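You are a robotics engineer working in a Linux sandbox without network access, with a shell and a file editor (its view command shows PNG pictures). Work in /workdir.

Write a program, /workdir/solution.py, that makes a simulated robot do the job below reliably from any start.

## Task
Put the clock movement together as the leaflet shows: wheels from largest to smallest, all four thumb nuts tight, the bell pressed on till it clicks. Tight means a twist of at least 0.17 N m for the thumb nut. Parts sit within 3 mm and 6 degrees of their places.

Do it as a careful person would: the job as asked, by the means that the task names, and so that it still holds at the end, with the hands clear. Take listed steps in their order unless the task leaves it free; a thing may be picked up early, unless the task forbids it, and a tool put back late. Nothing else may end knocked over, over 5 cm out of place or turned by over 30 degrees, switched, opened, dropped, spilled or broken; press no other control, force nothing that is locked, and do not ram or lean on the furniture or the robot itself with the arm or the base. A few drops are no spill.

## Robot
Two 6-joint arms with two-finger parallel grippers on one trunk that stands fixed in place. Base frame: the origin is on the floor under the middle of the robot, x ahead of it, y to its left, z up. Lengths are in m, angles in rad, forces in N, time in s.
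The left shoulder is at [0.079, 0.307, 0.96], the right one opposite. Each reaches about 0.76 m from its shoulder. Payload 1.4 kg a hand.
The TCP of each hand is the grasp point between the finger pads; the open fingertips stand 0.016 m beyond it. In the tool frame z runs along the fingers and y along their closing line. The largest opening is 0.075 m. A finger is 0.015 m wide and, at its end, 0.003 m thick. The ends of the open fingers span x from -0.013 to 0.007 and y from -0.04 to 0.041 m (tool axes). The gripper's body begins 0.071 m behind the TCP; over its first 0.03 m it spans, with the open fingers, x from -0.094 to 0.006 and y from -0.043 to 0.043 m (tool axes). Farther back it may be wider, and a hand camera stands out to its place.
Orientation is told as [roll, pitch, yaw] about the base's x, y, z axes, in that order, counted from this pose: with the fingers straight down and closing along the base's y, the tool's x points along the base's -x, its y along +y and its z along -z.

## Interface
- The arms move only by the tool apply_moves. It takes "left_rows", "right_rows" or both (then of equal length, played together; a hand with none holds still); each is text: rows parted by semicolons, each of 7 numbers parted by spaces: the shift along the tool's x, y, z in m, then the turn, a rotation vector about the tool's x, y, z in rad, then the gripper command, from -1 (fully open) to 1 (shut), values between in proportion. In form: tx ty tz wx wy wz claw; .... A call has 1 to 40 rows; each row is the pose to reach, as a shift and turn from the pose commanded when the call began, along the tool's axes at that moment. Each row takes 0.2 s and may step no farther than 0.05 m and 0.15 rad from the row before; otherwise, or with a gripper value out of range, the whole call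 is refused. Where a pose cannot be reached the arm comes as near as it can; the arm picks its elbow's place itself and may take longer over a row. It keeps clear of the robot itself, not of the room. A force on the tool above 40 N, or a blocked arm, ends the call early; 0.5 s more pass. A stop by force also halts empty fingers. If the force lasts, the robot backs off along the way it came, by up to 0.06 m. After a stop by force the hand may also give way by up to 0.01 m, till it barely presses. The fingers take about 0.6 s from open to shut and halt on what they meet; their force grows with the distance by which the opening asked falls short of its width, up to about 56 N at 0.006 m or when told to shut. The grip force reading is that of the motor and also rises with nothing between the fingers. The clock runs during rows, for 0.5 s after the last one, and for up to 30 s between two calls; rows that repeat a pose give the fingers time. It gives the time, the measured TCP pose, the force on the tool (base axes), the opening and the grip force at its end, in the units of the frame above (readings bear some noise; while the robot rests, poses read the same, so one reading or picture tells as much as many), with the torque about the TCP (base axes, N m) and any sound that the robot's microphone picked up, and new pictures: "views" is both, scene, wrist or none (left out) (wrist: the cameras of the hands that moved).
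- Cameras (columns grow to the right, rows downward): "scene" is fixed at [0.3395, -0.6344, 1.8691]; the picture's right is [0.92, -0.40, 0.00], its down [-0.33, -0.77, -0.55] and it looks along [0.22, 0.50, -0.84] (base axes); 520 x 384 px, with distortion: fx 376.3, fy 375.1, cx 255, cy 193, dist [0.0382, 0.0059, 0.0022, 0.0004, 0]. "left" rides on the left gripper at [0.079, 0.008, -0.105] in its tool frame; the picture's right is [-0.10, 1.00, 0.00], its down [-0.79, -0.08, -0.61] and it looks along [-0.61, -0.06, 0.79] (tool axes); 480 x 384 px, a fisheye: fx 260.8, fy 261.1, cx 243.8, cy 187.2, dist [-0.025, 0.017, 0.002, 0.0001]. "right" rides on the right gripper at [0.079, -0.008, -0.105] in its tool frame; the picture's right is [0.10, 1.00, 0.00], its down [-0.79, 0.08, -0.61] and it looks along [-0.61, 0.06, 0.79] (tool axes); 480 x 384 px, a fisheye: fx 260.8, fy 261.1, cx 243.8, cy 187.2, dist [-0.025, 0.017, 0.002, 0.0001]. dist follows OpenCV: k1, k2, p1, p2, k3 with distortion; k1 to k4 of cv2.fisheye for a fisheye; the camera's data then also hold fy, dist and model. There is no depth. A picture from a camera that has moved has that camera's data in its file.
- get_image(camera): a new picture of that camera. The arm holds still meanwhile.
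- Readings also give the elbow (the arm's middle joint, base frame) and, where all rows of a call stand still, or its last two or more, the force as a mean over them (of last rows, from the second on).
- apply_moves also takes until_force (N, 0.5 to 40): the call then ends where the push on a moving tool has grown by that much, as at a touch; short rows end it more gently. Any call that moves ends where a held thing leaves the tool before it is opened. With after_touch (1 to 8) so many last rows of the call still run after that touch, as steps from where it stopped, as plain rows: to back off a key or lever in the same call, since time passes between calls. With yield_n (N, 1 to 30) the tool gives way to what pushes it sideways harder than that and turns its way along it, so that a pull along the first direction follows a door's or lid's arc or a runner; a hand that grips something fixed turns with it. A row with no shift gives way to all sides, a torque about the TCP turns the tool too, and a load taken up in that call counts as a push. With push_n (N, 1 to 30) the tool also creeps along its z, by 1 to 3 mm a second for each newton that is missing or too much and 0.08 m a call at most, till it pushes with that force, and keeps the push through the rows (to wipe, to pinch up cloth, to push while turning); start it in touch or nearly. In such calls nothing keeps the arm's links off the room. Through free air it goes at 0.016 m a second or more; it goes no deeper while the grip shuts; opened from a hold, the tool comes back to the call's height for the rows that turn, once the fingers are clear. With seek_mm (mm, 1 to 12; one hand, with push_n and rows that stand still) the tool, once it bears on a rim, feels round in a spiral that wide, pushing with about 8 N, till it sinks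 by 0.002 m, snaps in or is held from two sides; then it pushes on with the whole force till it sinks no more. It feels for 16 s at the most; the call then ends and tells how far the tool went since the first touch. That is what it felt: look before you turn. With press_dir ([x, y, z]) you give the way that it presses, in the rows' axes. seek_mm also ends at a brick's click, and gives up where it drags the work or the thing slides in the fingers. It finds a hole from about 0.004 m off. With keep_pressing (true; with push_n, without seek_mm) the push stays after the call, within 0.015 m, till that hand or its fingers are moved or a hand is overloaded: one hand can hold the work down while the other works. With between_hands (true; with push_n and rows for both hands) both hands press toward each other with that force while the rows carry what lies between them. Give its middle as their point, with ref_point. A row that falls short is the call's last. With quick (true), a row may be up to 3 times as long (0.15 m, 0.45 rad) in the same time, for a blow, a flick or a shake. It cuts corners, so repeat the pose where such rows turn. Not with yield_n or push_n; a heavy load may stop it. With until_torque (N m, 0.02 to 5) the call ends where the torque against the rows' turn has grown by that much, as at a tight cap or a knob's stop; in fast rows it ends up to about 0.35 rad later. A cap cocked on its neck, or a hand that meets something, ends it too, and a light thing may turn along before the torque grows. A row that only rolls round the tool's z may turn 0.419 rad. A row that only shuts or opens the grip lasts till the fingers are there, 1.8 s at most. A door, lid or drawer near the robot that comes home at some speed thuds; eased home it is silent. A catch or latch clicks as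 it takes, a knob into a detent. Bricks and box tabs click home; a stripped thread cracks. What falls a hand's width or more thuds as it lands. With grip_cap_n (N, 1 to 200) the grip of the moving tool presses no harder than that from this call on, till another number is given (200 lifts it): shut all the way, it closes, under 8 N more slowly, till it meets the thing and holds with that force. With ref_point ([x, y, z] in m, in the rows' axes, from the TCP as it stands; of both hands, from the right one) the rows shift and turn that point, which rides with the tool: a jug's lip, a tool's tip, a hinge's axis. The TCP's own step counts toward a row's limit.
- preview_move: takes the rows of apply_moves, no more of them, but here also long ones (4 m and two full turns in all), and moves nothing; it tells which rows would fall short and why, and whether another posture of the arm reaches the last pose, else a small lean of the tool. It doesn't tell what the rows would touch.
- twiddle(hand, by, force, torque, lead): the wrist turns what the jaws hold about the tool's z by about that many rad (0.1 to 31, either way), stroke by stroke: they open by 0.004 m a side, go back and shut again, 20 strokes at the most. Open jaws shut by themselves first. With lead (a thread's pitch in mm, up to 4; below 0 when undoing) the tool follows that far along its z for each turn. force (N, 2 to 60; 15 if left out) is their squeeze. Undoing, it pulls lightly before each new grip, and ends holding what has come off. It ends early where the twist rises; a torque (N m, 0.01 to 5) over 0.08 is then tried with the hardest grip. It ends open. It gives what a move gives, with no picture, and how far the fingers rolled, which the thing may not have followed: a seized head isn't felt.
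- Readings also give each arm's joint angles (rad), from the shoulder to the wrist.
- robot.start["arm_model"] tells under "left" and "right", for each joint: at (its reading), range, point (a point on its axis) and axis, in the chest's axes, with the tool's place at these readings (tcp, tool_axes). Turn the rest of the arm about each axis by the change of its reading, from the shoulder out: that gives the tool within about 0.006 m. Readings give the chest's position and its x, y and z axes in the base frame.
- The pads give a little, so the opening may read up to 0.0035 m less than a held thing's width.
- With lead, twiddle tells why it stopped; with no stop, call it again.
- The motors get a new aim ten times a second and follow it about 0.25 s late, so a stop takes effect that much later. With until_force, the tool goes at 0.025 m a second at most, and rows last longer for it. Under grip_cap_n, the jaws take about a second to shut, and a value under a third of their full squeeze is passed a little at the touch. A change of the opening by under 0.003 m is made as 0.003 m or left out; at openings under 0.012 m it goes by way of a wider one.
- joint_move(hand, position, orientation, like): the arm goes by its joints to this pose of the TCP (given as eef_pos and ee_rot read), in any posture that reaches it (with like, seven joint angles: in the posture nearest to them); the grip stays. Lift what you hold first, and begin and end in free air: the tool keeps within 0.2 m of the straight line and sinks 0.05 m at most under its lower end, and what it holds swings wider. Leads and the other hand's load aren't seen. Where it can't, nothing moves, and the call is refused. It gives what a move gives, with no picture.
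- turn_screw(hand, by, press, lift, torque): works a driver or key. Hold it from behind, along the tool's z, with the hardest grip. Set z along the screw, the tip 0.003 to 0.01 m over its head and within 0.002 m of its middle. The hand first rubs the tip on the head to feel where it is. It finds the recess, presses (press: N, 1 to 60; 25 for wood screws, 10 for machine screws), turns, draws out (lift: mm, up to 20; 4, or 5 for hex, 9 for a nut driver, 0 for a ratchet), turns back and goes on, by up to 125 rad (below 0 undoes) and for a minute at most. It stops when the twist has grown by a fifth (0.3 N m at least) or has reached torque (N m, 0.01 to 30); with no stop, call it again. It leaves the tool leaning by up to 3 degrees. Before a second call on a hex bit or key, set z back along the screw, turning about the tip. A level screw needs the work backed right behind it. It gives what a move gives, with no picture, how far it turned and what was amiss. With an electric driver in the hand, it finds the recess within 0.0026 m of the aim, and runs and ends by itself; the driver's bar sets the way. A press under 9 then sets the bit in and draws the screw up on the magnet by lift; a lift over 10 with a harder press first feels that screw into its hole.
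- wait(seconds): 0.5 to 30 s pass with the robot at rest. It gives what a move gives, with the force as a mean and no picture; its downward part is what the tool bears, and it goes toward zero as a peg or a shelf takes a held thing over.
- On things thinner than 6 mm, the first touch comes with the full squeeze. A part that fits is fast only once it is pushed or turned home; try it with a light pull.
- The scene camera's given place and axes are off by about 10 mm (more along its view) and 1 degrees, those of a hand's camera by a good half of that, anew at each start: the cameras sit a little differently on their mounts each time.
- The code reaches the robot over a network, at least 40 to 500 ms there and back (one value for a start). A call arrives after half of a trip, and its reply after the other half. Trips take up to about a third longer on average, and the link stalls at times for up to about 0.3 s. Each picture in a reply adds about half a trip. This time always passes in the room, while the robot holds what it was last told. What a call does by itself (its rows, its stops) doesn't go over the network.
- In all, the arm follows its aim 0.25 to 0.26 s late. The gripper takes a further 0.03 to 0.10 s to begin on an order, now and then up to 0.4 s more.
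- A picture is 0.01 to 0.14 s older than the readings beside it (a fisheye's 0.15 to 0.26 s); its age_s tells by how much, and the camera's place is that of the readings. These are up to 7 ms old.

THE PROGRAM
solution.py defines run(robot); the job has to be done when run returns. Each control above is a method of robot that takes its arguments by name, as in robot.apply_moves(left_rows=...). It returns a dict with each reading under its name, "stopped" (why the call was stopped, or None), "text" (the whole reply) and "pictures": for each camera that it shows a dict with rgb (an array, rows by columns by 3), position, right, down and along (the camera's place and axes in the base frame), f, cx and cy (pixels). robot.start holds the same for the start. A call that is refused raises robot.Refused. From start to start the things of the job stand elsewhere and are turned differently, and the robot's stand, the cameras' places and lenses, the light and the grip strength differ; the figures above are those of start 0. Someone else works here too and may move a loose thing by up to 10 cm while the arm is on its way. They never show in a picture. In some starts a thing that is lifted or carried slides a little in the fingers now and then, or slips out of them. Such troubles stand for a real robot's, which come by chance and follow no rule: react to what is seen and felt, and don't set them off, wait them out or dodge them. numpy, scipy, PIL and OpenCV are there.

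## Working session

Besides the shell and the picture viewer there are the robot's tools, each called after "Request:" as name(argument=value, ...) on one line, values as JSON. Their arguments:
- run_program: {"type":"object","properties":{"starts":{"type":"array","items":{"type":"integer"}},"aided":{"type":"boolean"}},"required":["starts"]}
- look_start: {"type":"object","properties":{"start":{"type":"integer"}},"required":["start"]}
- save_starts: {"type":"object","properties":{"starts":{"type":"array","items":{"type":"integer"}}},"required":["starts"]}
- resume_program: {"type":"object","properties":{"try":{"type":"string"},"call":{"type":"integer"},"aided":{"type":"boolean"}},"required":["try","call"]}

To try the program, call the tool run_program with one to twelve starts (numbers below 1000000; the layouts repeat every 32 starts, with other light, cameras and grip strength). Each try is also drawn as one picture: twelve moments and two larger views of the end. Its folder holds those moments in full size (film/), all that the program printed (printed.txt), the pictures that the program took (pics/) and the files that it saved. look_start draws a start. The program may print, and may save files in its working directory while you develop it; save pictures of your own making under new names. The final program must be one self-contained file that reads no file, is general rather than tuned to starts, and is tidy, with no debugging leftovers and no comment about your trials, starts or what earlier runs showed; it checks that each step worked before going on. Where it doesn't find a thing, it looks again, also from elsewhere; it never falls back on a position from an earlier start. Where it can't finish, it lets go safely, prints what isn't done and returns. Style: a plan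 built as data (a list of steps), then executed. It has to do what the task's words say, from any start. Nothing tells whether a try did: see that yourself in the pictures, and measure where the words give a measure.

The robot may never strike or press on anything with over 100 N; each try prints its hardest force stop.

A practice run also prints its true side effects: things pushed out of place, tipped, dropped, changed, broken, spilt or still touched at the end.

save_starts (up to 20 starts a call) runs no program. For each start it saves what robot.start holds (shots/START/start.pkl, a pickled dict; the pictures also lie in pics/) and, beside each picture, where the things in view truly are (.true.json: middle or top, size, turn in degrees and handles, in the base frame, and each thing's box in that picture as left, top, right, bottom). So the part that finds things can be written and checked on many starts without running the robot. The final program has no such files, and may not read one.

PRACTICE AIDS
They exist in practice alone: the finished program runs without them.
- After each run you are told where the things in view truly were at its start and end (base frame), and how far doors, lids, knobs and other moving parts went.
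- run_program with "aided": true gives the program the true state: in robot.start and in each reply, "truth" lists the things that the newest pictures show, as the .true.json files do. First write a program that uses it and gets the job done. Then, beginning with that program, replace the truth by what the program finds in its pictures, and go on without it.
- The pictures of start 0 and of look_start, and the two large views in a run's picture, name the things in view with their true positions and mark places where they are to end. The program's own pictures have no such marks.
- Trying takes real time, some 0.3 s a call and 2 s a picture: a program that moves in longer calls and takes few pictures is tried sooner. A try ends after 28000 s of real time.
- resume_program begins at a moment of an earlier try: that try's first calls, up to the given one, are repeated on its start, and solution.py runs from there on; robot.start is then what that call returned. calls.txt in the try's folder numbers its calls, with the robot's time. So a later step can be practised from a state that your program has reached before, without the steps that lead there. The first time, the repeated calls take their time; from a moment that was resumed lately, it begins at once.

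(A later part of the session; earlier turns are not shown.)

View /workdir/runs/031_start3205/film.png

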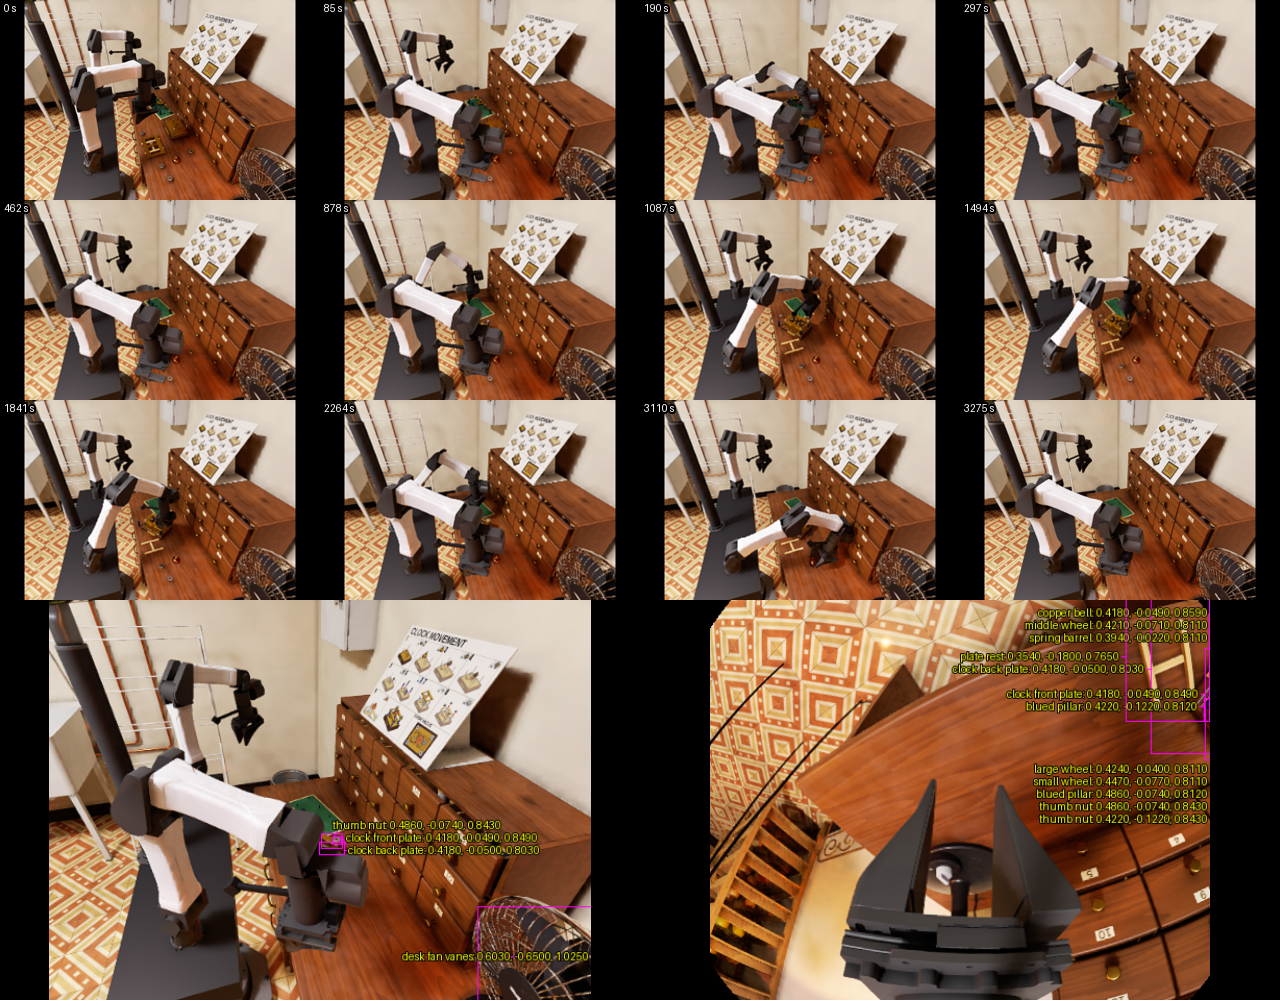

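```bash
cd /workdir; cat src/70_handle.py src/60_bench.py
```

```text
# ---------------------------------------------------------------- picking up, and putting over a pin

FEELING_ROUND = np.array([(0, 0), (0, 0), (-1.8, 0), (1.8, 0), (0, 1.5), (0, -1.5), (-3.5, 0), (3.5, 0)]) * MM
FEELING_CLOSELY = np.array([(0, 0), (0, 0), (0, 0), (-1.1, 0), (1.1, 0), (0, 1.1), (0, -1.1), (0, 0), (-2, 0), (2, 0)]) * MM
SOUNDING = np.array([0, 4]) * MM


class Handler(Chooser):
    def look(self, arm, target=None, doubt=None, anew=False):
        """Updates what is known from a picture of this hand: the large things first, for they tell best how the hand stands."""
        look = self.glance(arm)
        for thing in sorted(self.things, key=lambda thing: (thing.shape.small, thing is not target, -look.shown(thing))):
            if thing is arm.held:
                look.see_held(thing, anew)
            elif thing is target and doubt is not None:
                look.see(thing, doubt)
            elif thing not in (self.chest, self.rest) and not isinstance(thing.bearer, Arm):
                look.see(thing, None if thing.shape.small or thing.bearer else thing.doubt(6, 0.1, 0.1, 3))
        return look

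    def watch(self, arm, thing, within):
        """Looks, and makes sure that the thing is still there, within so many mm. A fallen one shows badly from close by."""
        for doubt in within, 2 * within:
            look = self.look(arm, thing, thing.doubt(doubt, 0.2, 0.1, doubt / 2))
            if look.saw(thing) or thing not in look.fits or thing.fast and look.saw(self.plate):
                return
            arm.pause(1, True)
        if look.fits[thing].score > thing.shape.needs - 0.12 or thing.fallen and look.distance(thing) < 0.2:
            return
        self.missed.append(thing)
        raise Trouble(f'the {thing.name} is not where it was')

    def study(self, arm):
        """Views of the back plate from three sides tell how this arm's readings are off."""
        for turn in () if arm.studied else (0.6, -0.6, 0):
            if self.view(arm, self.plate.place + UP * 0.04, TRAVEL + 0.02, turn):
                self.look(arm, self.plate)
        arm.studied = True

    def approach(self, arm, thing, tool):
        """Goes to the travelling height over the pose, and looks whether it is safe to go down."""
        aims = self.route(arm, arm.raised(tool, TRAVEL))
        arm.move(aims + aims[-1:] * 2, True)
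        self.watch(arm, thing, 6)

    def descend(self, arm, thing, spot, heading, tilt, heights):
        """Lowers the fingertips toward a spot of the thing, with a look from each of these heights."""
        self.approach(arm, thing, pinching(carried(thing.pose, spot) + UP * heights[0], heading, tilt))
        for up in heights:
            arm.settle(arm.line(pinching(carried(thing.pose, spot) + UP * up, heading, tilt)))
            self.watch(arm, thing, 3)

    def straddle(self, arm, thing, spot, heading, tilt, heights):
        """Brings the open fingertips down round a spot of the thing."""
        self.descend(arm, thing, spot, heading, tilt, heights)
        self.centre(arm, thing, spot, heading, tilt)

    def centre(self, arm, thing, spot, heading, tilt, aims=None):
        """Brings the fingertips closely round the spot, first by these aims if any are given;
        a little higher where they touch down."""
        miss, higher = np.ones(3), 0
        for _ in range(5):
            place = carried(thing.pose, spot) + UP * higher
            if np.linalg.norm(miss) > 7 * MM:
                arm.settle(aims or arm.line(pinching(place, heading, tilt)))
            else:
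                arm.creep(place)
            self.watch(arm, thing, 2)
            higher = min(higher + 2 * MM * arm.grounded, 4 * MM)
            aims, miss = None, arm.pinch - carried(thing.pose, spot) - UP * higher
            if np.linalg.norm(miss[:2]) < (2.3 if thing.fast else 1.6) * MM and abs(miss[2]) < 2 * MM:
                return
        if np.linalg.norm(miss) > 4 * MM:
            raise Trouble(f'the fingers did not get round the {thing.name}')

    @staticmethod
    def take_over(arm, thing):
        """From now on the hand bears the thing, which the pads have squared up between them."""
        local = inverse(arm.pose) @ thing.pose
        axis = unit(local[:3, 2] * [1, 0, 1])
        across = unit(local[:3, 0] - axis * (local[:3, 0] @ axis))
        foot = carried(local, UP * thing.pinch) * [1, 0, 1] - axis * thing.pinch
        thing.put(arm, pose(foot, np.c_[across, np.cross(axis, across), axis]), thing.doubt(0.5, 0.5, 0.7, 1))
        arm.held, thing.dropped = thing, False

    def pick(self, thing, stance):
        arm = stance.arm
        self.study(arm)
        arm.set_opening(thing.width + WIDER_TO_TAKE)
        self.straddle(arm, thing, UP * thing.pinch, stance.take, stance.tilt, (0.035, 0.016 - thing.pinch / 4))
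        arm.shut(True)
        if abs(arm.opening + 0.0015 - thing.width) > (thing.width / 2 if thing.fallen else 0.003):
            raise Trouble(f'the fingers did not close on the {thing.name} as they should')
        self.take_over(arm, thing)
        self.look(arm, anew=True)
        arm.lift(0.036)
        arm.lift(0.014, True)
        self.check_hold(arm)
        self.look(arm, anew=True)

    @staticmethod
    def check_hold(arm):
        if arm.opening < arm.held.width / 2:
            raise Trouble(f'the {arm.held.name} has slipped out of the fingers')

    @staticmethod
    def holding(arm, goal, heading):
        """The tool pose that has the held thing at the goal: upright, or leaning a little to spare the arm a full stretch."""
        local = arm.held.local.value
        tool = hand_pose((0, 0, 0), heading, arm.grip_tilt)
        tool = pose(axes=spin(np.cross((tool @ local)[:3, 2], UP))) @ tool
        if not arm.held.shape.round:
            tool = upright(0, 0, 0, wrapped(yaw_of(goal) - yaw_of(tool @ local), math.pi)) @ tool
        for lean in range(4):
            leaning = pose(axes=spin(-tool[:3, 1] * lean * DEG)) @ tool
            placed = shifted(leaning, goal[:3, 3] - (leaning @ local)[:3, 3])
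            if arm.joints_at(placed)[2] > 0.6:
                break
        return placed

    @staticmethod
    def nodded(arm, joints, level):
        """The joint angles after a nod that takes the held thing's foot to this level."""
        for _ in range(3):
            foot = (arm.pose_at(joints) @ arm.held.local.value)[:3, 3]
            joints = joints + np.eye(6)[1] * (foot[2] - level) / (arm.distance_to(foot) - LINKS[0, 0])
        return joints

    def miss(self, arm, joints, goal):
        """By how much a nod from these joint angles would miss the goal: along x and y, and by the turn at the corners."""
        at = arm.pose_at(self.nodded(arm, joints, goal[2, 3])) @ arm.held.local.value
        turn = 0 if arm.held.shape.round else wrapped(yaw_of(at) - yaw_of(goal), math.pi)
        return np.r_[at[:2, 3] - goal[:2, 3], turn * np.hypot(*STUDS[0]) * MM]

    def hover(self, arm, goal, heading, height):
        return arm.pose_at(self.nodded(arm, arm.joints_at(self.holding(arm, goal, heading)), goal[2, 3] + height))

    def take_aim(self, arm, goal, heading):
        """Holds the thing over a goal (a function, as each picture tells more of it) so that a nod will take it there."""
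        for _ in range(4):
            arm.settle(arm.line(self.hover(arm, goal(), heading, 0.01)))
            self.watch(arm, self.plate, 3)
            if np.linalg.norm(self.miss(arm, arm.joints, goal())) < 3 * MM and arm.held.place[2] > goal()[2, 3] + 4 * MM:
                break
        for _ in range(3):
            if np.linalg.norm(self.miss(arm, arm.joints, goal())) < 0.7 * MM:
                break
            for _ in range(4):
                miss = self.miss(arm, arm.joints, goal())
                if np.linalg.norm(miss) < 0.5 * MM:
                    break
                slopes = np.array([self.miss(arm, arm.joints + step, goal()) - miss for step in np.eye(6)[3:] * 1e-3]).T / 1e-3
                damping = np.diag([1e-5, 1e-5, 1e-2 if arm.held.shape.round else 1e-5])
                arm.trim(np.r_[0, 0, 0, -np.linalg.solve(slopes.T @ slopes + damping, slopes.T @ miss).clip(-0.06, 0.06)])
            self.watch(arm, self.plate, 2)

    def sink(self, arm, level, depth):
        """Nods down to a level and on, till the held thing is so deep below it or bears on something; tells whether it bears."""
        free, still = arm.force[2], 0
        arm.nod(self.nodded(arm, arm.joints, level - MM)[1] - arm.joints[1] + 0.008)
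        for _ in range(10):
            height = arm.held.place[2]
            if height < level - depth or still >= 3 or arm.force[2] - free > 6:
                break
            arm.nod(0.006)
            still = still + 1 if arm.held.place[2] > height - 0.7 * MM else 0
        return arm.held.place[2] >= level - depth

    def off_seat(self, fitting):
        """Where the thing's foot is, counted from its seat."""
        return carried(inverse(self.plate.pose @ fitting.seat), fitting.thing.place)

    def bear_at(self, arm, fitting, height):
        """The held thing bears at this height over its seat. That tells what pictures tell least: its distance."""
        thing = fitting.thing
        sight = unit(thing.place - arm.camera[:3, 3])
        way = 17 * sight * sight[2] + UP
        wrong = np.clip(height - self.off_seat(fitting)[2], -3.5 * MM, 3.5 * MM)
        thing.local.value = shifted(thing.local.value, arm.pose[:3, :3].T @ way * wrong / way[2])

    def put_over(self, arm, fitting, heading):
        """Gets the held thing's hole over the top of its pin; where it bears on the pin, tries a little to the side.
        A nut is first made to bear beside its hole."""
        def goal():
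            return shifted(self.plate.pose @ fitting.seat, spin(UP * heading) @ [*aside, fitting.top] - drift)

        shape, depth = fitting.thing.shape, min(fitting.top - 0.5 * MM, 8 * MM)
        aside, drift = np.zeros(2), np.zeros(3)
        self.approach(arm, self.plate, self.hover(arm, goal(), heading, 0.018))
        self.check_hold(arm)
        fitting.thing.pins[self.plate] = fitting.seat
        arm.settle(arm.line(self.hover(arm, goal(), heading, 0.018)))
        self.watch(arm, self.plate, 3)
        for aside in [SOUNDING] * (shape is NUT) + list(FEELING_ROUND if shape.round else FEELING_CLOSELY):
            self.take_aim(arm, goal, heading)
            above = arm.aim - np.eye(6)[1] * 0.015
            bears = self.sink(arm, goal()[2, 3], depth + 2 * MM * (aside is SOUNDING))
            self.look(arm, self.plate)
            self.check_hold(arm)
            off = self.off_seat(fitting)
            if off[2] < fitting.top - 0.62 * depth and np.linalg.norm(off[:2]) < 5 * MM and aside is not SOUNDING:
                return
            if bears and shape.round:
                self.bear_at(arm, fitting, fitting.top)
            elif bears:
                drift = (0.5 * (drift + arm.held.place - goal()[:3, 3]) * [1, 1, 0]).clip(-2.5 * MM, 2.5 * MM)
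            arm.move(arm.sweep(arm.aim, above))
        raise Trouble(f'the {fitting.thing.name} did not go over its pin')

    def lower(self, arm, fitting, heading):
        """Slides the held thing down its pin."""
        for beyond in 0.004, 0.008, 0.012, 0.016:
            aims = arm.line(self.holding(arm, shifted(self.plate.pose @ fitting.seat, -UP * beyond), heading), 0.0025)
            arm.move(aims + (arm.tremor(aims[-1], arm.WRIST_TREMOR, 6) if beyond > 0.01 else aims[-1:]))
            if self.off_seat(fitting)[2] < 1.5 * MM:
                break
        self.look(arm, self.plate)
        self.check_hold(arm)
        if self.off_seat(fitting)[2] > max(6 * MM, fitting.top / 2):
            raise Trouble(f'the {fitting.thing.name} is stuck on its pin')
        if fitting.thing.shape is NUT:
            self.bear_at(arm, fitting, 0)
            if np.linalg.norm(self.off_seat(fitting)[:2]) > 5 * MM:
                raise Trouble('the thumb nut is beside its stud')

    def hand_over(self, arm, seat):
        """From now on the back plate bears the held thing."""
        thing, arm.held = arm.held, None
        turn = 0 if thing.shape.round else round((yaw_of(thing.pose) - yaw_of(self.plate.pose)) / math.pi) * math.pi
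        thing.put(self.plate, seat @ upright(0, 0, 0, turn), thing.doubt(0.4, 0.7, 0.5, 0.5))
        self.belief.loosen(self.plate.local, spread(0.5, 0, 0, 0.3))

    @staticmethod
    def withdraw(arm, opening):
        arm.relax()
        arm.open(opening)
        arm.sag = np.zeros(6)
        arm.lift(0.055, True)

    def set_down(self, arm, goal, heading):
        thing = arm.held
        arm.move(self.route(arm, arm.raised(self.hover(arm, goal, heading, 0.02), TRAVEL)))
        for height in 0.025, 0.01:
            arm.settle(arm.line(self.hover(arm, goal, heading, height)))
            self.look(arm)
        self.sink(arm, BENCH, 0.015)
        self.check_hold(arm)
        if thing.place[2] > BENCH + 0.015:
            raise Trouble(f'the {thing.name} did not come down on the bench')
        arm.held = None
        thing.put(None, upright(*thing.place[:2], BENCH, yaw_of(thing.pose)), thing.doubt(2, 0.3, 0.1, 2))
        self.withdraw(arm, thing.width + WIDER_TO_LEAVE)
        self.look(arm, thing, thing.doubt(4, 0.1, 0.1, 3))

    def put_away(self, arm):
        """Stands the held thing on the nearest free spot of the bench."""
        def remoteness(option):
            return np.linalg.norm(option[0][:2, 3] - thing.place[:2]) - 2 * min(option[1], 0.04)

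        thing = arm.held
        for goal, _ in sorted(self.free_poses(thing), key=remoteness)[:200]:
            cost, heading = self.giving(arm, thing, goal, 0, arm.grip_tilt, self.headings_for(arm, goal))
            if cost < math.inf:
                return self.set_down(arm, goal, heading)
        raise Trouble(f'there is no free spot for the {thing.name}')

    def empty_hands(self):
        for arm in self.arms:
            if arm.held:
                self.put_away(arm)

    def headings_for(self, arm, goal):
        """The headings at which the hand may hold its load at the goal; None for all."""
        if arm.held.shape.round:
            return None
        bearing = arm.heading_to(goal[:3, 3])
        return [bearing + wrapped(arm.heading + yaw_of(goal) - yaw_of(arm.held.pose) - bearing, math.pi)]

    def fetch(self, fitting):
        """Gets the thing into a hand that can take it to its seat; gives that arm and its heading there."""
        thing, goal = fitting.thing, self.plate.pose @ fitting.seat
        if isinstance(thing.bearer, Arm):
            arm = thing.bearer
            cost, heading = self.giving(arm, thing, goal, fitting.top, arm.grip_tilt, self.headings_for(arm, goal))
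            if cost < math.inf:
                return arm, heading
            self.put_away(arm)

        def direct():
            return cheapest(self.stance(arm, thing, thing.pose, goal, fitting.top, fitting.care) for arm in self.arms)

        stance = direct()
        if stance.cost > 2 * RELAY_COST:
            cost, there, stop = self.relay(thing, goal, fitting.top, fitting.care)
            if cost < stance.cost:
                self.pick(thing, there)
                self.set_down(there.arm, stop, there.give)
                stance = direct()
        if stance.arm is None:
            self.missed.append(thing)
            raise Trouble(f'no hand can take the {thing.name} to its place')
        self.pick(thing, stance)
        return stance.arm, stance.give


# ---------------------------------------------------------------- getting about over the bench, and looking

TRAVEL = 0.93
WIDE_OPEN = 0.075
SIDES = 0, 0.4, -0.4
WIDE_BERTH, BERTH = 0.055, 0.02


class Bench(Finder):
    def __init__(self, robot):
        super().__init__()
        self.robot, self.missed, self.shunned, self.berth = robot, [], [], WIDE_BERTH
        self.left, self.right = self.arms = [Arm(robot, self.belief, side) for side in SHOULDER]

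    @staticmethod
    def arm_points(arm, tool, opening):
        """Points on the hand and on the motor that stands out from the wrist."""
        joints = joints_for(arm.side, tool)[0]
        motor = carried(tool, -LINKS[5]) + spin(UP * joints[0]) @ spin((0, joints[1:4].sum(), 0)) @ [-0.036, 0, 0]
        return np.vstack([carried(tool, hand_points(round(opening, 3))),
                          motor + [[0.045, 0, 0], [0.032, 0.032, 0], [0.032, -0.032, 0]]])

    def clearance(self, arm, tool, opening, but=()):
        """How far a hand in this pose keeps from the things, and (with some allowance) from the bench and the chest."""
        points = self.arm_points(arm, tool, opening)
        gaps = [points[:, 2].min() - BENCH + 0.003]
        for thing in self.things:
            if thing.known and thing not in but and not isinstance(thing.bearer, Arm):
                near = points[points[:, 2] < BENCH + 0.13] if thing is not self.chest else points
                if len(near):
                    gaps.append(thing.shape.distance(carried(inverse(thing.pose), near)).min() - 0.006 * (thing is self.chest))
        return min(gaps)

    def off_the_chest(self, arm, tool):
        """The pose, drawn back so far that the arm and its load pass the knobs."""
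        points = self.arm_points(arm, tool, WIDE_OPEN)
        if arm.held:
            points = np.vstack([points, carried(tool @ arm.held.local.value, arm.held.shape.points)])
        depth = Drawers().intrusion(carried(inverse(self.chest.pose), points)) + self.berth if self.chest.known else 0
        return shifted(tool, [-max(0, depth), 0, 0])

    def route(self, arm, tool, height=TRAVEL):
        """Aims that go up to a height, across, and down to the pose; the other arm is sent out of the way first."""
        for other in self.arms:
            if other is not arm and not other.parked:
                self.park(other)
        return self.way(arm, tool, height)

    def way(self, arm, tool, height):
        first, last = (arm.joints_at(arm.raised(end, height)) for end in (arm.aimed, tool))
        across = [arm.raised(arm.pose_at(joints), height) for joints in [first] + arm.sweep(first, last, 0.03)]
        return arm.through([self.off_the_chest(arm, via) for via in across] + [tool], 0.04)

    def park(self, arm):
        side = np.sign(SHOULDER[arm.side][1])
        arm.move(self.way(arm, hand_pose((0.25, 0.45 * side, 0.98), 0.6 * side, 0.1), TRAVEL + 0.02))
        arm.parked = True

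    def vantage(self, arm, spot, height, turn):
        """The most upright pose at this height from which the hand's camera has a clear view of the spot."""
        for tilt in np.arange(4, 46, 2) * DEG:
            tool = hand_pose(UP * height, arm.heading_to(spot) + turn, tilt)
            camera = tool @ arm.mount.value
            sight = camera[:3, :3] @ [0, -0.25, 1]
            tool = shifted(tool, spot - camera[:3, 3] - sight * (spot[2] - camera[2, 3]) / sight[2])
            if arm.room(tool) > 0.08 and np.allclose(self.off_the_chest(arm, tool), tool):
                return tool
        return None

    def glance(self, arm):
        if arm.side not in arm.reply.get('pictures', {}):
            arm.reply['pictures'] = self.robot.get_image(camera=arm.side)['pictures']
        return Look(arm, self.things)

    def view(self, arm, spot, height=TRAVEL, turn=0.0):
        """Goes to look at the spot; gives the picture in a list, which is empty where there is no vantage."""
        tool = self.vantage(arm, spot, height, turn)
        if tool is None:
            return []
        if not arm.held:
            arm.set_opening(WIDE_OPEN)
        aims = self.route(arm, tool, min(height, TRAVEL))
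        arm.move(aims + aims[-1:] * 2, True)
        return [self.glance(arm)]

    def calibrate(self):
        """Sets each arm's aim and finds its camera's place on the hand."""
        for arm in self.arms:
            arm.sync()
            if not any(arm.fit_mount(self.robot.get_image(camera=arm.side)['pictures'][arm.side]) for _ in range(3)):
                print(f'The {arm.side} fingers are hard to make out; going by the given place of that camera.')

    def survey_chest(self):
        looks = []
        for heading in (0.25, 0.0, 0.5):
            for arm in self.arms:
                way = -heading * np.sign(SHOULDER[arm.side][1])
                place = SHOULDER[arm.side] + [0.25 * math.cos(way), 0.25 * math.sin(way), 0.02]
                aims = self.way(arm, hand_pose(place, way, 25 * DEG), TRAVEL)
                arm.move(aims + aims[-1:] * 2, True)
                looks.append(self.glance(arm))
            if self.find_chest(looks):
                return looks
        raise Trouble('the chest of drawers was not found')

    def sweep_views(self, turn):
        """Pictures of the whole bench, each taken by the nearer hand."""
        looks = []
        for k, across in enumerate(np.linspace(0.46, -0.42, 12)):
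            depth = (0.1, 0.22)[(k + (turn != 0)) % 2]
            spot = self.chest.place + [-depth, across, 0]
            looks += self.view(self.left if spot[1] > 0 else self.right, spot, TRAVEL, turn)
        return looks

    def survey(self):
        """Adds pictures of the whole bench, from one side after another, till all things are found."""
        self.calibrate()
        looks, wanted = self.survey_chest(), [thing for thing in self.things if thing is not self.rest]
        for turn in SIDES:
            looks += self.sweep_views(turn)
            self.take_stock(looks)
            if all(thing.known for thing in wanted):
                self.berth = BERTH
                return
        raise Trouble('not found: ' + ', '.join(thing.name for thing in wanted if not thing.known))

    def locate(self, thing, looks):
        """Tells whether these pictures show where the thing is."""
        may_lie = thing.standing in TURNED
        if thing.bearer is self.plate and self.plate.known and not thing.fast and self.evidence(thing, looks) < 0:
            thing.lose()
        if may_lie and (thing.dropped or thing.fallen):
            thing.found = False
            self.compare([other for other in self.things if other is not self.chest and not isinstance(other.bearer, Arm)], looks)
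            return self.find(thing, looks, False) or self.find_fallen(thing, looks) or self.find(thing, looks)
        kept = [other for other in (self.plate, self.tray, self.front) if other.known and other not in (thing, thing.bearer)]
        self.take_stock(looks)
        for other in kept:
            other.found = True
        return thing.known or may_lie and thing.bearer is not self.plate and self.find_fallen(thing, looks)

    def look_for(self, thing):
        """Looks round about the place where the thing was and, if that fails, everywhere."""
        spot, looks = thing.place * [1, 1, 0] + UP * BENCH, []
        for arm in sorted(self.arms, key=lambda arm: arm.distance_to(spot) + 0.2 * bool(arm.held)):
            if not looks:
                for turn in SIDES:
                    looks += self.view(arm, spot + [0, 0.15 * turn, 0], TRAVEL, turn)
        for turn in SIDES:
            if looks and self.locate(thing, looks):
                return
            looks += self.sweep_views(turn)
        if not self.locate(thing, looks):
            raise Trouble(f'the {thing.name} was not found')
```

```bash
cd /workdir; cat src/40_belief.py src/45_sight.py src/30_vision.py
```

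```text
# ---------------------------------------------------------------- what is known, and how well

class Unknown:
    """A pose, or six joint offsets, that the filter estimates."""

    def __init__(self, value, slot):
        self.value, self.slot = value, slot

    def moved(self, start, step):
        self.value = start + step if start.ndim == 1 else nudged(start, step)


class Filter:
    def __init__(self):
        self.unknowns, self.covariance = [], np.zeros((0, 0))

    def add(self, value, sigma):
        size = len(self.covariance)
        self.unknowns.append(Unknown(value, slice(size, size + 6)))
        self.covariance = np.pad(self.covariance, (0, 6))
        self.loosen(self.unknowns[-1], sigma)
        return self.unknowns[-1]

    def loosen(self, unknown, sigma):
        self.covariance[unknown.slot, unknown.slot] += np.diag(sigma ** 2) if sigma.ndim == 1 else sigma

    def reset(self, unknown, value, sigma):
        unknown.value = value
        self.covariance[unknown.slot] = self.covariance[:, unknown.slot] = 0
        self.loosen(unknown, sigma)

    def state(self):
        return [unknown.value for unknown in self.unknowns], self.covariance.copy()

    def restore(self, state):
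        self.covariance = state[1].copy()
        for unknown, value in zip(self.unknowns, state[0]):
            unknown.value = value

    def linearise(self, predict, unknowns):
        expected, slopes = predict(), np.zeros((6, len(self.covariance)))
        for unknown in unknowns:
            value = unknown.value
            for k, step in enumerate(np.eye(6) * 1e-5):
                unknown.moved(value, step)
                slopes[:, unknown.slot.start + k] = step_between(expected, predict()) / 1e-5
            unknown.value = value
        return expected, slopes

    def expect(self, predict, unknowns):
        expected, slopes = self.linearise(predict, unknowns)
        return expected, slopes @ self.covariance @ slopes.T

    def absorb(self, predict, unknowns, fit):
        starts, change = [unknown.value for unknown in self.unknowns], np.zeros(len(self.covariance))
        for _ in range(3):
            expected, slopes = self.linearise(predict, unknowns)
            shared = self.covariance @ slopes.T
            gain = shared @ np.linalg.inv(np.eye(6) + fit.information @ slopes @ shared)
            before, change = change, gain @ (fit.pull + fit.information @ (step_between(expected, fit.pose) + slopes @ change))
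            for unknown, start in zip(self.unknowns, starts):
                unknown.moved(start, change[unknown.slot])
            if abs(change - before).max() < 0.005:
                break
        self.covariance -= gain @ fit.information @ shared.T
        self.covariance = (self.covariance + self.covariance.T) / 2


class Thing:
    """A part; its place is counted from what bears it: another thing, an arm, or (None) the base frame.
    It is fast once it sits so deep on its stud or post that it can't leave it."""

    def __init__(self, belief, name, shape, pinch=0.0, width=0.0):
        """The fingertips take it at the height pinch, where it has that width."""
        self.belief, self.name, self.shape, self.standing = belief, name, shape, shape
        self.standing_pinch, self.standing_width = pinch * MM, width * MM
        self.local, self.bearer, self.found = belief.add(np.eye(4), np.zeros(6)), None, False
        self.screwed, self.fast, self.dropped, self.laid, self.pins = 0.0, False, False, None, {}

    def put(self, bearer, local, sigma):
        self.bearer, self.found = bearer, True
        self.belief.reset(self.local, local, sigma)

    def lose(self):
        self.put(None, upright(*self.place[:2], BENCH), np.zeros(6))
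        self.shape, self.found, self.dropped = self.standing, False, True
        self.screwed, self.fast = 0.0, False

    @property
    def fallen(self):
        return isinstance(self.shape, Fallen)

    @property
    def axis(self):
        """The way from its foot to its top."""
        return (self.pose @ self.shape.lie if self.fallen else self.pose)[:3, 2]

    @property
    def pinch(self):
        return max(self.shape.spot, 7.5 * MM) if self.fallen else self.standing_pinch

    @property
    def width(self):
        return self.shape.width if self.fallen else self.standing_width

    def doubt(self, flat, height, lean, yaw):
        return spread(min(flat, 0.05) if self.fast else flat, height, lean, 0.01 if self.shape.round else yaw)

    @property
    def known(self):
        return self.found and (self.bearer.known if isinstance(self.bearer, Thing) else True)

    @property
    def pose(self):
        return self.bearer.pose @ self.local.value if self.bearer else self.local.value

    @property
    def place(self):
        return self.pose[:3, 3]

    @property
    def unknowns(self):
        return [self.local] + (self.bearer.unknowns if self.bearer else [])


class Limb:
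    """Where a tool and its camera truly are, given the joint readings."""
    PLAY = spread(0.9, 0.9, 0.25, 0.25)

    def __init__(self, belief, side, reply):
        self.belief, self.side = belief, side
        self.offsets = belief.add(np.zeros(6), np.array([0.7, 1.2, 1.4, 2.3, 1.8, 2.5]) * DEG)
        self.play = belief.add(np.eye(4), self.PLAY)
        self.read(reply)
        data = reply['pictures'][side]
        left, _, right = np.linalg.svd(np.array([data['right'], data['down'], data['along']]).T)
        camera = pose(data['position'], left @ right)
        self.mount = belief.add(inverse(tool_pose(side, self.joints)) @ camera, spread(4, 9, 0.5, 0.5))

    def read(self, reply):
        axes = Rotation.from_euler('xyz', reply[self.side + '_ee_rot']).as_matrix() @ DOWN
        self.joints = joints_for(self.side, pose(reply[self.side + '_eef_pos'], axes))[0]
        self.reply, self.opening = reply, reply[self.side + '_opening']

    @property
    def pose(self):
        return tool_pose(self.side, self.joints + self.offsets.value) @ self.play.value

    @property
    def unknowns(self):
        return [self.offsets, self.play]

    @property
    def camera(self):
        return self.pose @ self.mount.value

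    def fit_mount(self, data):
        """Finds the camera's place on the hand from the outline of the fingers."""
        question = (lambda: inverse(self.mount.value), [self.mount])
        fit = Picture(data).fit(fingers(self.opening), *self.belief.expect(*question))
        if fit.score > 0.55:
            self.belief.absorb(*question, fit)
        return fit.score > 0.55

    def picture(self, data):
        """A new picture, with the hand blanked out."""
        picture, to_camera = Picture(data), inverse(self.mount.value)
        for side in (1, -1):
            for part in FINGER_PARTS:
                picture.cover(carried(to_camera, (part * MM + [0, self.opening / 2, 0]) * [1, side, 1]))
        picture.blind[295:] = 1
        return picture

    def question(self, thing):
        """The thing's pose in this camera, and the unknowns on which it depends."""
        return lambda: inverse(self.camera) @ thing.pose, list(dict.fromkeys([self.mount, *self.unknowns, *thing.unknowns]))


class Look:
    """One picture of one hand, used to update what is known."""

    def __init__(self, limb, things):
        self.limb, self.belief, self.things, self.joints = limb, limb.belief, things, limb.joints
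        self.picture = limb.picture(limb.reply['pictures'][limb.side])
        self.fits, self.later = {}, None
        self.belief.loosen(limb.offsets, np.full(6, 0.03 * DEG))
        self.belief.reset(limb.play, np.eye(4), limb.PLAY)

    def __enter__(self):
        """Takes the limb back to where it was for this picture; the joints' play is found anew with each."""
        self.later, self.limb.joints = self.limb.joints, self.joints
        self.belief.reset(self.limb.play, np.eye(4), self.limb.PLAY)
        return self

    def __exit__(self, *_):
        self.limb.joints = self.later
        self.belief.reset(self.limb.play, np.eye(4), self.limb.PLAY)

    def screens(self, thing):
        """The other things that may stand between the camera and this one."""
        camera, far = self.limb.camera, self.distance(thing)
        return [(other.shape, inverse(camera) @ other.pose) for other in self.things
                if other is not thing and other.known and self.distance(other) < far + 0.1
                and np.linalg.norm(other.place - thing.place) < 0.25]

    def distance(self, thing):
        return np.linalg.norm(thing.place - self.limb.camera[:3, 3])

    def shown(self, thing):
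        """The share of the thing's edges that the picture should show."""
        if not thing.known or self.distance(thing) > thing.shape.range:
            return 0
        at = inverse(self.limb.camera) @ thing.pose
        return self.picture.trace(thing.shape, at, self.screens(thing))[-1].sum() / thing.shape.weight.sum() * (at[2, 3] > 0.02)

    def try_fit(self, thing, doubt=None):
        expected, covariance = self.belief.expect(*self.limb.question(thing))
        if doubt is not None:
            covariance = covariance + (np.diag(doubt ** 2) if doubt.ndim == 1 else doubt)
        fit = self.picture.fit(thing.shape, expected, covariance, self.screens(thing))
        vague = math.sqrt(covariance[0, 0] + covariance[1, 1]) > 4 * MM
        fit.good = fit.score > thing.shape.needs + 0.07 * vague and fit.shown > thing.shape.share * (1 + vague)
        return fit

    def see(self, thing, doubt=None):
        """Finds the thing where it is expected or, failing that, within the doubt; tells whether it did."""
        self.fits.pop(thing, None)
        if self.shown(thing) < thing.shape.share:
            return False
        fit = self.try_fit(thing)
        if doubt is not None and fit.score < thing.shape.needs + 0.15:
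            other = self.try_fit(thing, np.hypot(doubt, spread(2, 3, 1.5, 1) * (not thing.shape.small)))
            if other.good and other.score > fit.score + 0.06:
                fit = other
                self.belief.loosen(thing.local, doubt)
                if not thing.shape.small:
                    self.belief.loosen(self.limb.offsets, np.full(6, 0.5 * DEG))
        self.fits[thing] = fit
        if fit.good:
            self.belief.absorb(*self.limb.question(thing), fit)
        return fit.good

    def see_held(self, thing, anew):
        """Finds how the thing sits in the fingers: anew, or where it has plainly slid along their pads or swung between them."""
        closing = thing.local.value[1, :3]
        slide = np.diag(thing.doubt(0.3, 2, 0.3, 2) ** 2)
        sideways = np.r_[np.cross(closing, UP) * 0.7 * MM, 0, 0, 0]
        swing = np.r_[np.cross(UP * thing.pinch, closing), closing] * 3 * DEG
        for way in sideways, swing:
            slide = slide + np.outer(way, way)
        self.fits[thing], other = self.try_fit(thing), self.try_fit(thing, slide)
        if other.score > 0.35 and (anew or other.score > self.fits[thing].score + 0.1):
            self.fits[thing] = other
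            self.belief.loosen(thing.local, slide / 4 if anew else slide)
            self.belief.absorb(*self.limb.question(thing), other)

    def unexplained(self, bars):
        """A copy in which the known small things and these bars of the large ones are hidden."""
        look = copy(self)
        look.picture = copy(self.picture)
        look.picture.blind = self.picture.blind.copy()
        with look:
            for thing in self.things:
                if thing.known and look.distance(thing) < 0.45:
                    for points in bars.get(thing.shape, [thing.shape.points * [1.2, 1.2, 1]] * thing.shape.small):
                        look.picture.cover(carried(inverse(self.limb.camera) @ thing.pose, points))
        return look

    def saw(self, thing):
        return thing in self.fits and self.fits[thing].good


# ---------------------------------------------------------------- fitting shapes to pictures

@dataclass
class Fit:
    """Where a shape lies in a camera's frame, and what its edges alone tell about a further step from there."""
    pose: np.ndarray
    information: np.ndarray
    pull: np.ndarray
    score: float
    shown: float
    surprise: float
    good: bool = False


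class Picture:
    EDGE = 0.03

    def __init__(self, data):
        self.focal, self.centre = np.array([data['f'], data['fy']]), np.array([data['cx'], data['cy']])
        self.bend = np.array(data['dist'])
        self.rgb = np.asarray(data['rgb'], np.float32)
        self.size = np.array(self.rgb.shape[1::-1])
        soft = cv2.GaussianBlur(self.rgb, (0, 0), 0.6) + 0.2 * np.median(self.rgb[10:160].mean(2)) + 3
        self.colours = np.log(soft).astype(np.float32)
        burnt_out = cv2.inRange(self.rgb, (245, 240, 195), (255, 255, 255)) // 255
        self.blind = cv2.erode(burnt_out, np.ones((5, 5), np.uint8))
        self.slopes = {}

    def pixels(self, points):
        radius = np.hypot(points[..., 0], points[..., 1]) + 1e-12
        angle = np.arctan2(radius, points[..., 2])
        scale = angle * np.polyval([*self.bend[::-1], 1], angle * angle) / radius
        return points[..., :2] * scale[..., None] * self.focal + self.centre

    def cover(self, points):
        """Marks the hull of these points as hidden."""
        hull = cv2.convexHull(self.pixels(points).clip(-2000, 2000).round().astype(np.int32))
        cv2.fillConvexPoly(self.blind, hull, 1)
        cv2.polylines(self.blind, [hull], True, 1, 4)

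    def shows(self, pixels):
        inside = ((pixels > 3) & (pixels < self.size - 4)).all(-1)
        at = (pixels * inside[..., None]).round().astype(int)
        return inside & (self.blind[at[..., 1], at[..., 0]] == 0)

    def slope(self, blur):
        """The gradient of the colours, by rows, columns, direction and colour."""
        if blur not in self.slopes:
            soft = cv2.GaussianBlur(self.colours, (0, 0), blur)
            self.slopes[blur] = np.stack([cv2.Sobel(soft, cv2.CV_32F, *order) for order in ((1, 0), (0, 1))], 2) * (blur + 1) / 16
        return self.slopes[blur]

    @staticmethod
    def toned(rise, tones):
        signed = (rise * TONES[np.minimum(tones, ANY - 1)]).sum(-1)
        return np.where(tones == ANY, np.linalg.norm(rise, axis=-1) * 0.5, signed)

    def trace(self, shape, at, screens):
        """The shape's edges in the picture: where they are, how they run and how a step of the shape moves them."""
        eye = inverse(at)[:3, 3]
        points, along, inward, hidden = shape.seen_from(eye)
        seen = carried(at, points)
        for other, place in screens:
            local = inverse(place)
            hidden |= other.hides(local[:3, 3], carried(local, seen))
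        pixels = self.pixels(seen)
        moves = np.stack([(self.pixels(seen + 1e-5 * axis) - pixels) / 1e-5 for axis in at[:3, :3].T], -1)
        along = np.einsum('nij,nj->ni', moves, along)
        normal = unit(along[:, ::-1] * [1, -1])
        normal *= np.sign(np.einsum('ni,nij,nj->n', normal, moves, inward))[:, None]
        moves = np.concatenate([moves, np.cross(points[:, None], moves)], -1)
        weight = shape.weight * (~hidden & self.shows(pixels)) * np.minimum(1, np.linalg.norm(along, axis=1) / 2 + 0.3)
        return pixels, along, normal, moves, weight

    def edges_near(self, pixels, along, normal, tones, reach):
        """For each point the way along its normal to the best edge of its tone, and that edge's strength."""
        ways = np.arange(-reach - 1.5, reach + 1.6, 0.5)
        grid = (pixels[:, None, None] + np.linspace(-0.4, 0.4, 5)[:, None, None] * along[:, None, None]
                + ways[:, None] * normal[:, None, None]).reshape(-1, len(ways), 2).astype(np.float32)
        values = cv2.remap(self.colours, grid, None, cv2.INTER_CUBIC, borderMode=cv2.BORDER_REPLICATE)
        values = values.reshape(len(pixels), 5, len(ways), -1).mean(1)
        rise, ways = self.toned(values[:, 4:] - values[:, :-4], tones[:, None]) / 2, ways[2:-2]
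        before, here, after = rise[:, :-2], rise[:, 1:-1], rise[:, 2:]
        worth = np.where((here >= before) & (here > after), here, 0).clip(0) * np.exp(-(ways[1:-1] / reach) ** 2)
        best = (np.arange(len(pixels)), worth.argmax(1))
        fine = (before[best] - after[best]) / np.minimum(before[best] - 2 * here[best] + after[best], -1e-6) / 4
        return ways[1:-1][best[1]] + fine.clip(-0.25, 0.25), np.where(worth[best] > 0, here[best], 0)

    def guesses(self, shape, at, covariance, screens):
        """The steps, among many that the covariance allows, after which the shape lies best on edges."""
        pixels, _, normal, moves, weight = self.trace(shape, at, screens)
        use = np.flatnonzero(weight > 0)
        if len(use) < 6:
            return [np.zeros(6)]
        use = use[::max(1, len(use) // 70)]
        root = np.linalg.cholesky(covariance)
        across = np.einsum('ni,nij->nj', normal[use], moves[use]) @ root
        _, sizes, axes = np.linalg.svd(across / math.sqrt(len(use)), full_matrices=False)
        if sizes[0] < 0.7:
            return [np.zeros(6)]
        blur = 1.0 if sizes[0] < 4 or shape.small else 2.0
        while True:
            ticks = [np.arange(-count, count + 1) * blur / size for size in sizes[:4] for count in [int(3 * size / blur)]]
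            if np.prod([len(tick) for tick in ticks]) < 30000:
                break
            blur += 0.5
        tries = np.stack(np.meshgrid(*ticks), -1).reshape(-1, 4)
        tries = tries[(tries ** 2).sum(1) < 11]
        steps = tries @ axes[:4] @ root.T
        where = (pixels[use] + np.einsum('nij,kj->kni', moves[use], steps)).round().astype(int).clip(0, self.size - 1)
        rise = np.einsum('knic,ni->knc', self.slope(blur)[where[..., 1], where[..., 0]], normal[use].astype(np.float32))
        strength = self.toned(rise, shape.tone[use]).clip(0) * (self.blind[where[..., 1], where[..., 0]] == 0)
        scores = (strength / (strength + 1.5 * self.EDGE)) @ weight[use] / weight[use].sum() - 0.004 * (tries ** 2).sum(1)
        found = []
        while len(found) < 4 and scores.max() > (0.75 * found[0][0] if found else -1):
            best = scores.argmax()
            found.append((scores[best], steps[best]))
            scores[np.linalg.norm((tries - tries[best]) * sizes[:4], axis=1) < 2.5 * blur] = -2
        return [step for _, step in found]

    def refine(self, shape, expected, covariance, step, screens, reaches):
        groups = np.eye(len(shape.edges))[shape.group]
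        belief = np.diag(np.r_[np.zeros(6), [edge.slack ** -2 for edge in shape.edges]])
        prior = np.linalg.inv(covariance)
        for reach in reaches:
            at = nudged(expected, step)
            pixels, along, normal, moves, weight = self.trace(shape, at, screens)
            way, strength = self.edges_near(pixels, along, normal, shape.tone, reach)
            sure = strength ** 2 / (strength ** 2 + self.EDGE ** 2)
            rows = np.hstack([np.einsum('ni,nij->nj', normal, moves), groups])
            miss = way
            for _ in range(3):
                trust = 2.5 * weight * sure / (1 + (miss / (reach / 3)) ** 2)
                information, pull = rows.T @ (rows * trust[:, None]) + belief, rows.T @ (trust * way)
                whole = information.copy()
                whole[:6, :6] += prior
                change = np.linalg.solve(whole, pull - np.r_[prior @ step, np.zeros(len(shape.edges))])
                miss = way - rows @ change
            step = step + change[:6]
        coupling = information[:6, 6:] @ np.linalg.inv(information[6:, 6:])
        agrees = sure * np.exp(-(miss / 1.0) ** 2)
        return Fit(at, information[:6, :6] - coupling @ information[6:, :6], pull[:6] - coupling @ pull[6:],
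                   shape.score(normal, agrees, weight), weight.sum() / shape.weight.sum(), step @ prior @ step)

    def fit(self, shape, expected, covariance, screens=()):
        covariance = covariance + np.eye(6) * 1e-10
        reaches = (3, 2, 2) if shape.small else (6, 4, 3, 2, 2)
        fits = [self.refine(shape, expected, covariance, step, screens, reaches)
                for step in self.guesses(shape, expected, covariance, screens)]
        return max(fits, key=lambda fit: fit.score - 0.004 * fit.surprise)

    def mottle(self, points):
        """By what share the brightness at these points strays from an even slope."""
        pixels = self.pixels(points).astype(np.float32)
        values = cv2.remap(self.colours, pixels[None], None, cv2.INTER_LINEAR)[0].mean(1)
        plane = np.c_[pixels, np.ones(len(pixels))]
        return (values - plane @ np.linalg.lstsq(plane, values, rcond=None)[0]).std()

    def level_edges(self, camera, grid, tone):
        """On a level grid of points: the way in which the tone rises, of length near 1 at an edge, and what is in view."""
        pixels = self.pixels(carried(inverse(camera), grid)).astype(np.float32)
        shown = self.shows(pixels).astype(np.float32)
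        level = cv2.GaussianBlur(cv2.remap(self.colours, pixels, None, cv2.INTER_LINEAR) @ TONES[tone], (0, 0), 0.8)
        rise = np.dstack(np.gradient(level))
        way = rise / (np.linalg.norm(rise, axis=2, keepdims=True) + self.EDGE)
        return np.dstack([way, np.ones_like(shown)]) * shown[..., None]

    def signs(self, camera, grid, tone):
        """On a grid of points: how much each stands out by this tone, how strongly edges of all directions crowd round it,
        and which of them are in view."""
        pixels = self.pixels(carried(inverse(camera), grid)).astype(np.float32)
        shown = self.shows(pixels) & (np.linalg.norm(grid - camera[:3, 3], axis=2) < 0.4)
        level = cv2.remap(cv2.GaussianBlur(self.colours, (0, 0), 0.8), pixels, None, cv2.INTER_LINEAR)
        rows, columns = np.gradient(level, axis=(0, 1))
        weight = cv2.erode(shown.astype(np.float32), None) / ((rows ** 2 + columns ** 2).sum(2) + (5 * self.EDGE) ** 2)
        a, b, c = (cv2.GaussianBlur(product.sum(2) * weight, (0, 0), 3.5)
                   for product in (rows ** 2, rows * columns, columns ** 2))
        blob = cv2.morphologyEx(level @ TONES[tone], cv2.MORPH_TOPHAT, np.ones((17, 17))) * shown
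        return np.array([cv2.GaussianBlur(blob, (0, 0), 3), a + c - np.hypot(a - c, 2 * b)]) * shown, shown

    def scan(self, camera, shape, middle, reach, count):
        """Upright poses round a middle at which the shape's level edges lie best on edges, each with its score."""
        pitch = (1.5 if shape.round else 3.5) * MM
        use = np.flatnonzero((shape.bulge == 0) & (shape.tone != ANY) & (shape.facing == 0))
        border, size = int(np.linalg.norm(shape.points[use, :2], axis=1).max() / pitch) + 2, int(reach / pitch)
        ticks = np.arange(-size - border, size + border + 1) * pitch
        grid = np.dstack([*np.meshgrid(ticks, ticks, indexing='ij'), np.zeros((len(ticks),) * 2)]) + middle
        kinds = list(zip(shape.points[use, 2], shape.tone[use]))
        edges = {(z, tone): self.level_edges(camera, grid + UP * z, tone).astype(np.float32) for z, tone in set(kinds)}
        yaws, scores = [0.0] if shape.round else np.arange(0, math.pi, 3 * pitch / (border * pitch) / 2), []
        for yaw in yaws:
            cells = (shape.points[use] @ spin(UP * yaw).T / pitch).round().astype(int) + border
            inward = shape.inward[use] @ spin(UP * yaw).T
            total = np.zeros((2 * size + 1, 2 * size + 1, 2), np.float32)
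            for kind, (row, column, _), way, weight in zip(kinds, cells, inward, shape.weight[use]):
                total += cv2.transform(edges[kind][row:row + len(total), column:column + len(total)],
                                       weight * np.array([[way[0], way[1], 0], [0, 0, 1]]))
            scores.append(total[..., 0] / np.maximum(total[..., 1], 0.75 * shape.weight[use].sum()))
        best, turn, found = np.max(scores, 0), np.argmax(scores, 0), []
        for _ in range(count):
            row, column = np.unravel_index(best.argmax(), best.shape)
            found.append((best[row, column], upright(*grid[row + border, column + border], yaws[turn[row, column]])))
            cv2.circle(best, (int(column), int(row)), 6, -1, -1)
        return found
```

```bash
cd /workdir; ls runs/031_start3205/pics | grep png | head -400 | tr '\n' ' ' | cut -c1-3000; echo; ls runs/031_start3205/pics | wc -l; cat runs/031_start3205/pics/$(ls runs/031_start3205/pics | grep json | sed -n 100p)
```

```text
000_left.png 000_right.png 000_scene.png 002_left.png 004_right.png 005_left.png 007_right.png 010_left.png 011_left.png 013_left.png 014_left.png 016_left.png 017_left.png 020_right.png 022_right.png 023_right.png 024_right.png 026_right.png 027_right.png 030_left.png 032_left.png 033_left.png 035_left.png 036_left.png 038_left.png 039_left.png 041_left.png 043_left.png 046_left.png 047_left.png 056_left.png 057_left.png 059_left.png 060_left.png 061_left.png 070_left.png 078_left.png 082_left.png 084_left.png 087_left.png 089_left.png 092_left.png 094_left.png 097_left.png 099_left.png 1000_right.png 1001_right.png 1002_right.png 1003_right.png 1008_right.png 1013_right.png 1017_right.png 101_left.png 1023_right.png 1026_right.png 1027_right.png 1033_right.png 1035_right.png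 1038_right.png 1040_left.png 1041_left.png 1042_left.png 1045_left.png 1049_left.png 104_left.png 1052_left.png 1055_left.png 1058_left.png 1061_left.png 1064_left.png 1068_left.png 1071_left.png 1074_left.png 1077_left.png 107_left.png 1080_left.png 1083_left.png 1087_left.png 1090_left.png 1093_left.png 1097_left.png 1103_left.png 1104_left.png 1105_left.png 110_left.png 1112_left.png 111_left.png 1120_left.png 1128_left.png 1130_right.png 1131_right.png 1132_right.png 1133_right.png 1134_right.png 1136_right.png 1137_right.png 113_left.png 1142_right.png 1143_right.png 1144_right.png 1145_right.png 1146_right.png 1147_right.png 1148_right.png 1149_right.png 114_left.png 1150_right.png 1152_right.png 1156_right.png 1157_right.png 1159_right.png 115_left.png 1161_right.png 1162_right.png 116_left.png 1172_right.png 1173_right.png 1174_right.png 1175_right.png 1176_right.png 1177_right.png 1178_right.png 1179_right.png 1180_right.png 1182_right.png 1183_right.png 1184_right.png 1185_right.png 1187_right.png 118_left.png 1193_right.png 1195_right.png 1198_right.png 1199_right.png 119_left.png 1200_right.png 1201_right.png 1204_right.png 1218_right.png 122_left.png 123_left.png 126_left.png 127_left.png 128_left.png 129_left.png 130_left.png 136_left.png 145_left.png 149_left.png 152_left.png 153_left.png 154_left.png 156_left.png 157_left.png 158_left.png 160_left.png 161_left.png 162_left.png 164_left.png 170_left.png 174_left.png 178_left.png 179_left.png 180_left.png 182_left.png 183_left.png 188_left.png 189_left.png 191_left.png 194_left.png 195_left.png 202_left.png 205_right.png 206_right.png 207_right.png 208_right.png 209_right.png 210_right.png 211_right.png 213_right.png 215_right.png 216_right.png 217_right.png 218_right.png 220_right.png 228_right.png 231_right.png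 234_right.png 236_left.png 238_left.png 239_left.png 240_left.png 241_left.png 243_left.png 244_left.png 245_left.png 246_left.png 252_left.png 257_left.png 261_left.png 266_left.png 268_left.png 271_left.png 279_left.png 283_left.png 286_left.png 289_right.png 290_right.png 291_right.png 292_right.png 299_right.png 303_right.png 304_right.png 306_right.png 307_right.png 308_right.png 309_right.png 31

948
{"position": [0.3337, -0.2879, 1.0237], "right": [0.4659, 0.8845, 0.0235], "down": [0.6, -0.3354, 0.7263], "along": [0.6503, -0.3243, -0.687], "f": 260.8, "cx": 243.8, "cy": 187.2, "fy": 261.1, "dist": [-0.025, 0.017, 0.002, 0.0001], "model": "fisheye", "age_s": 0.193}
```

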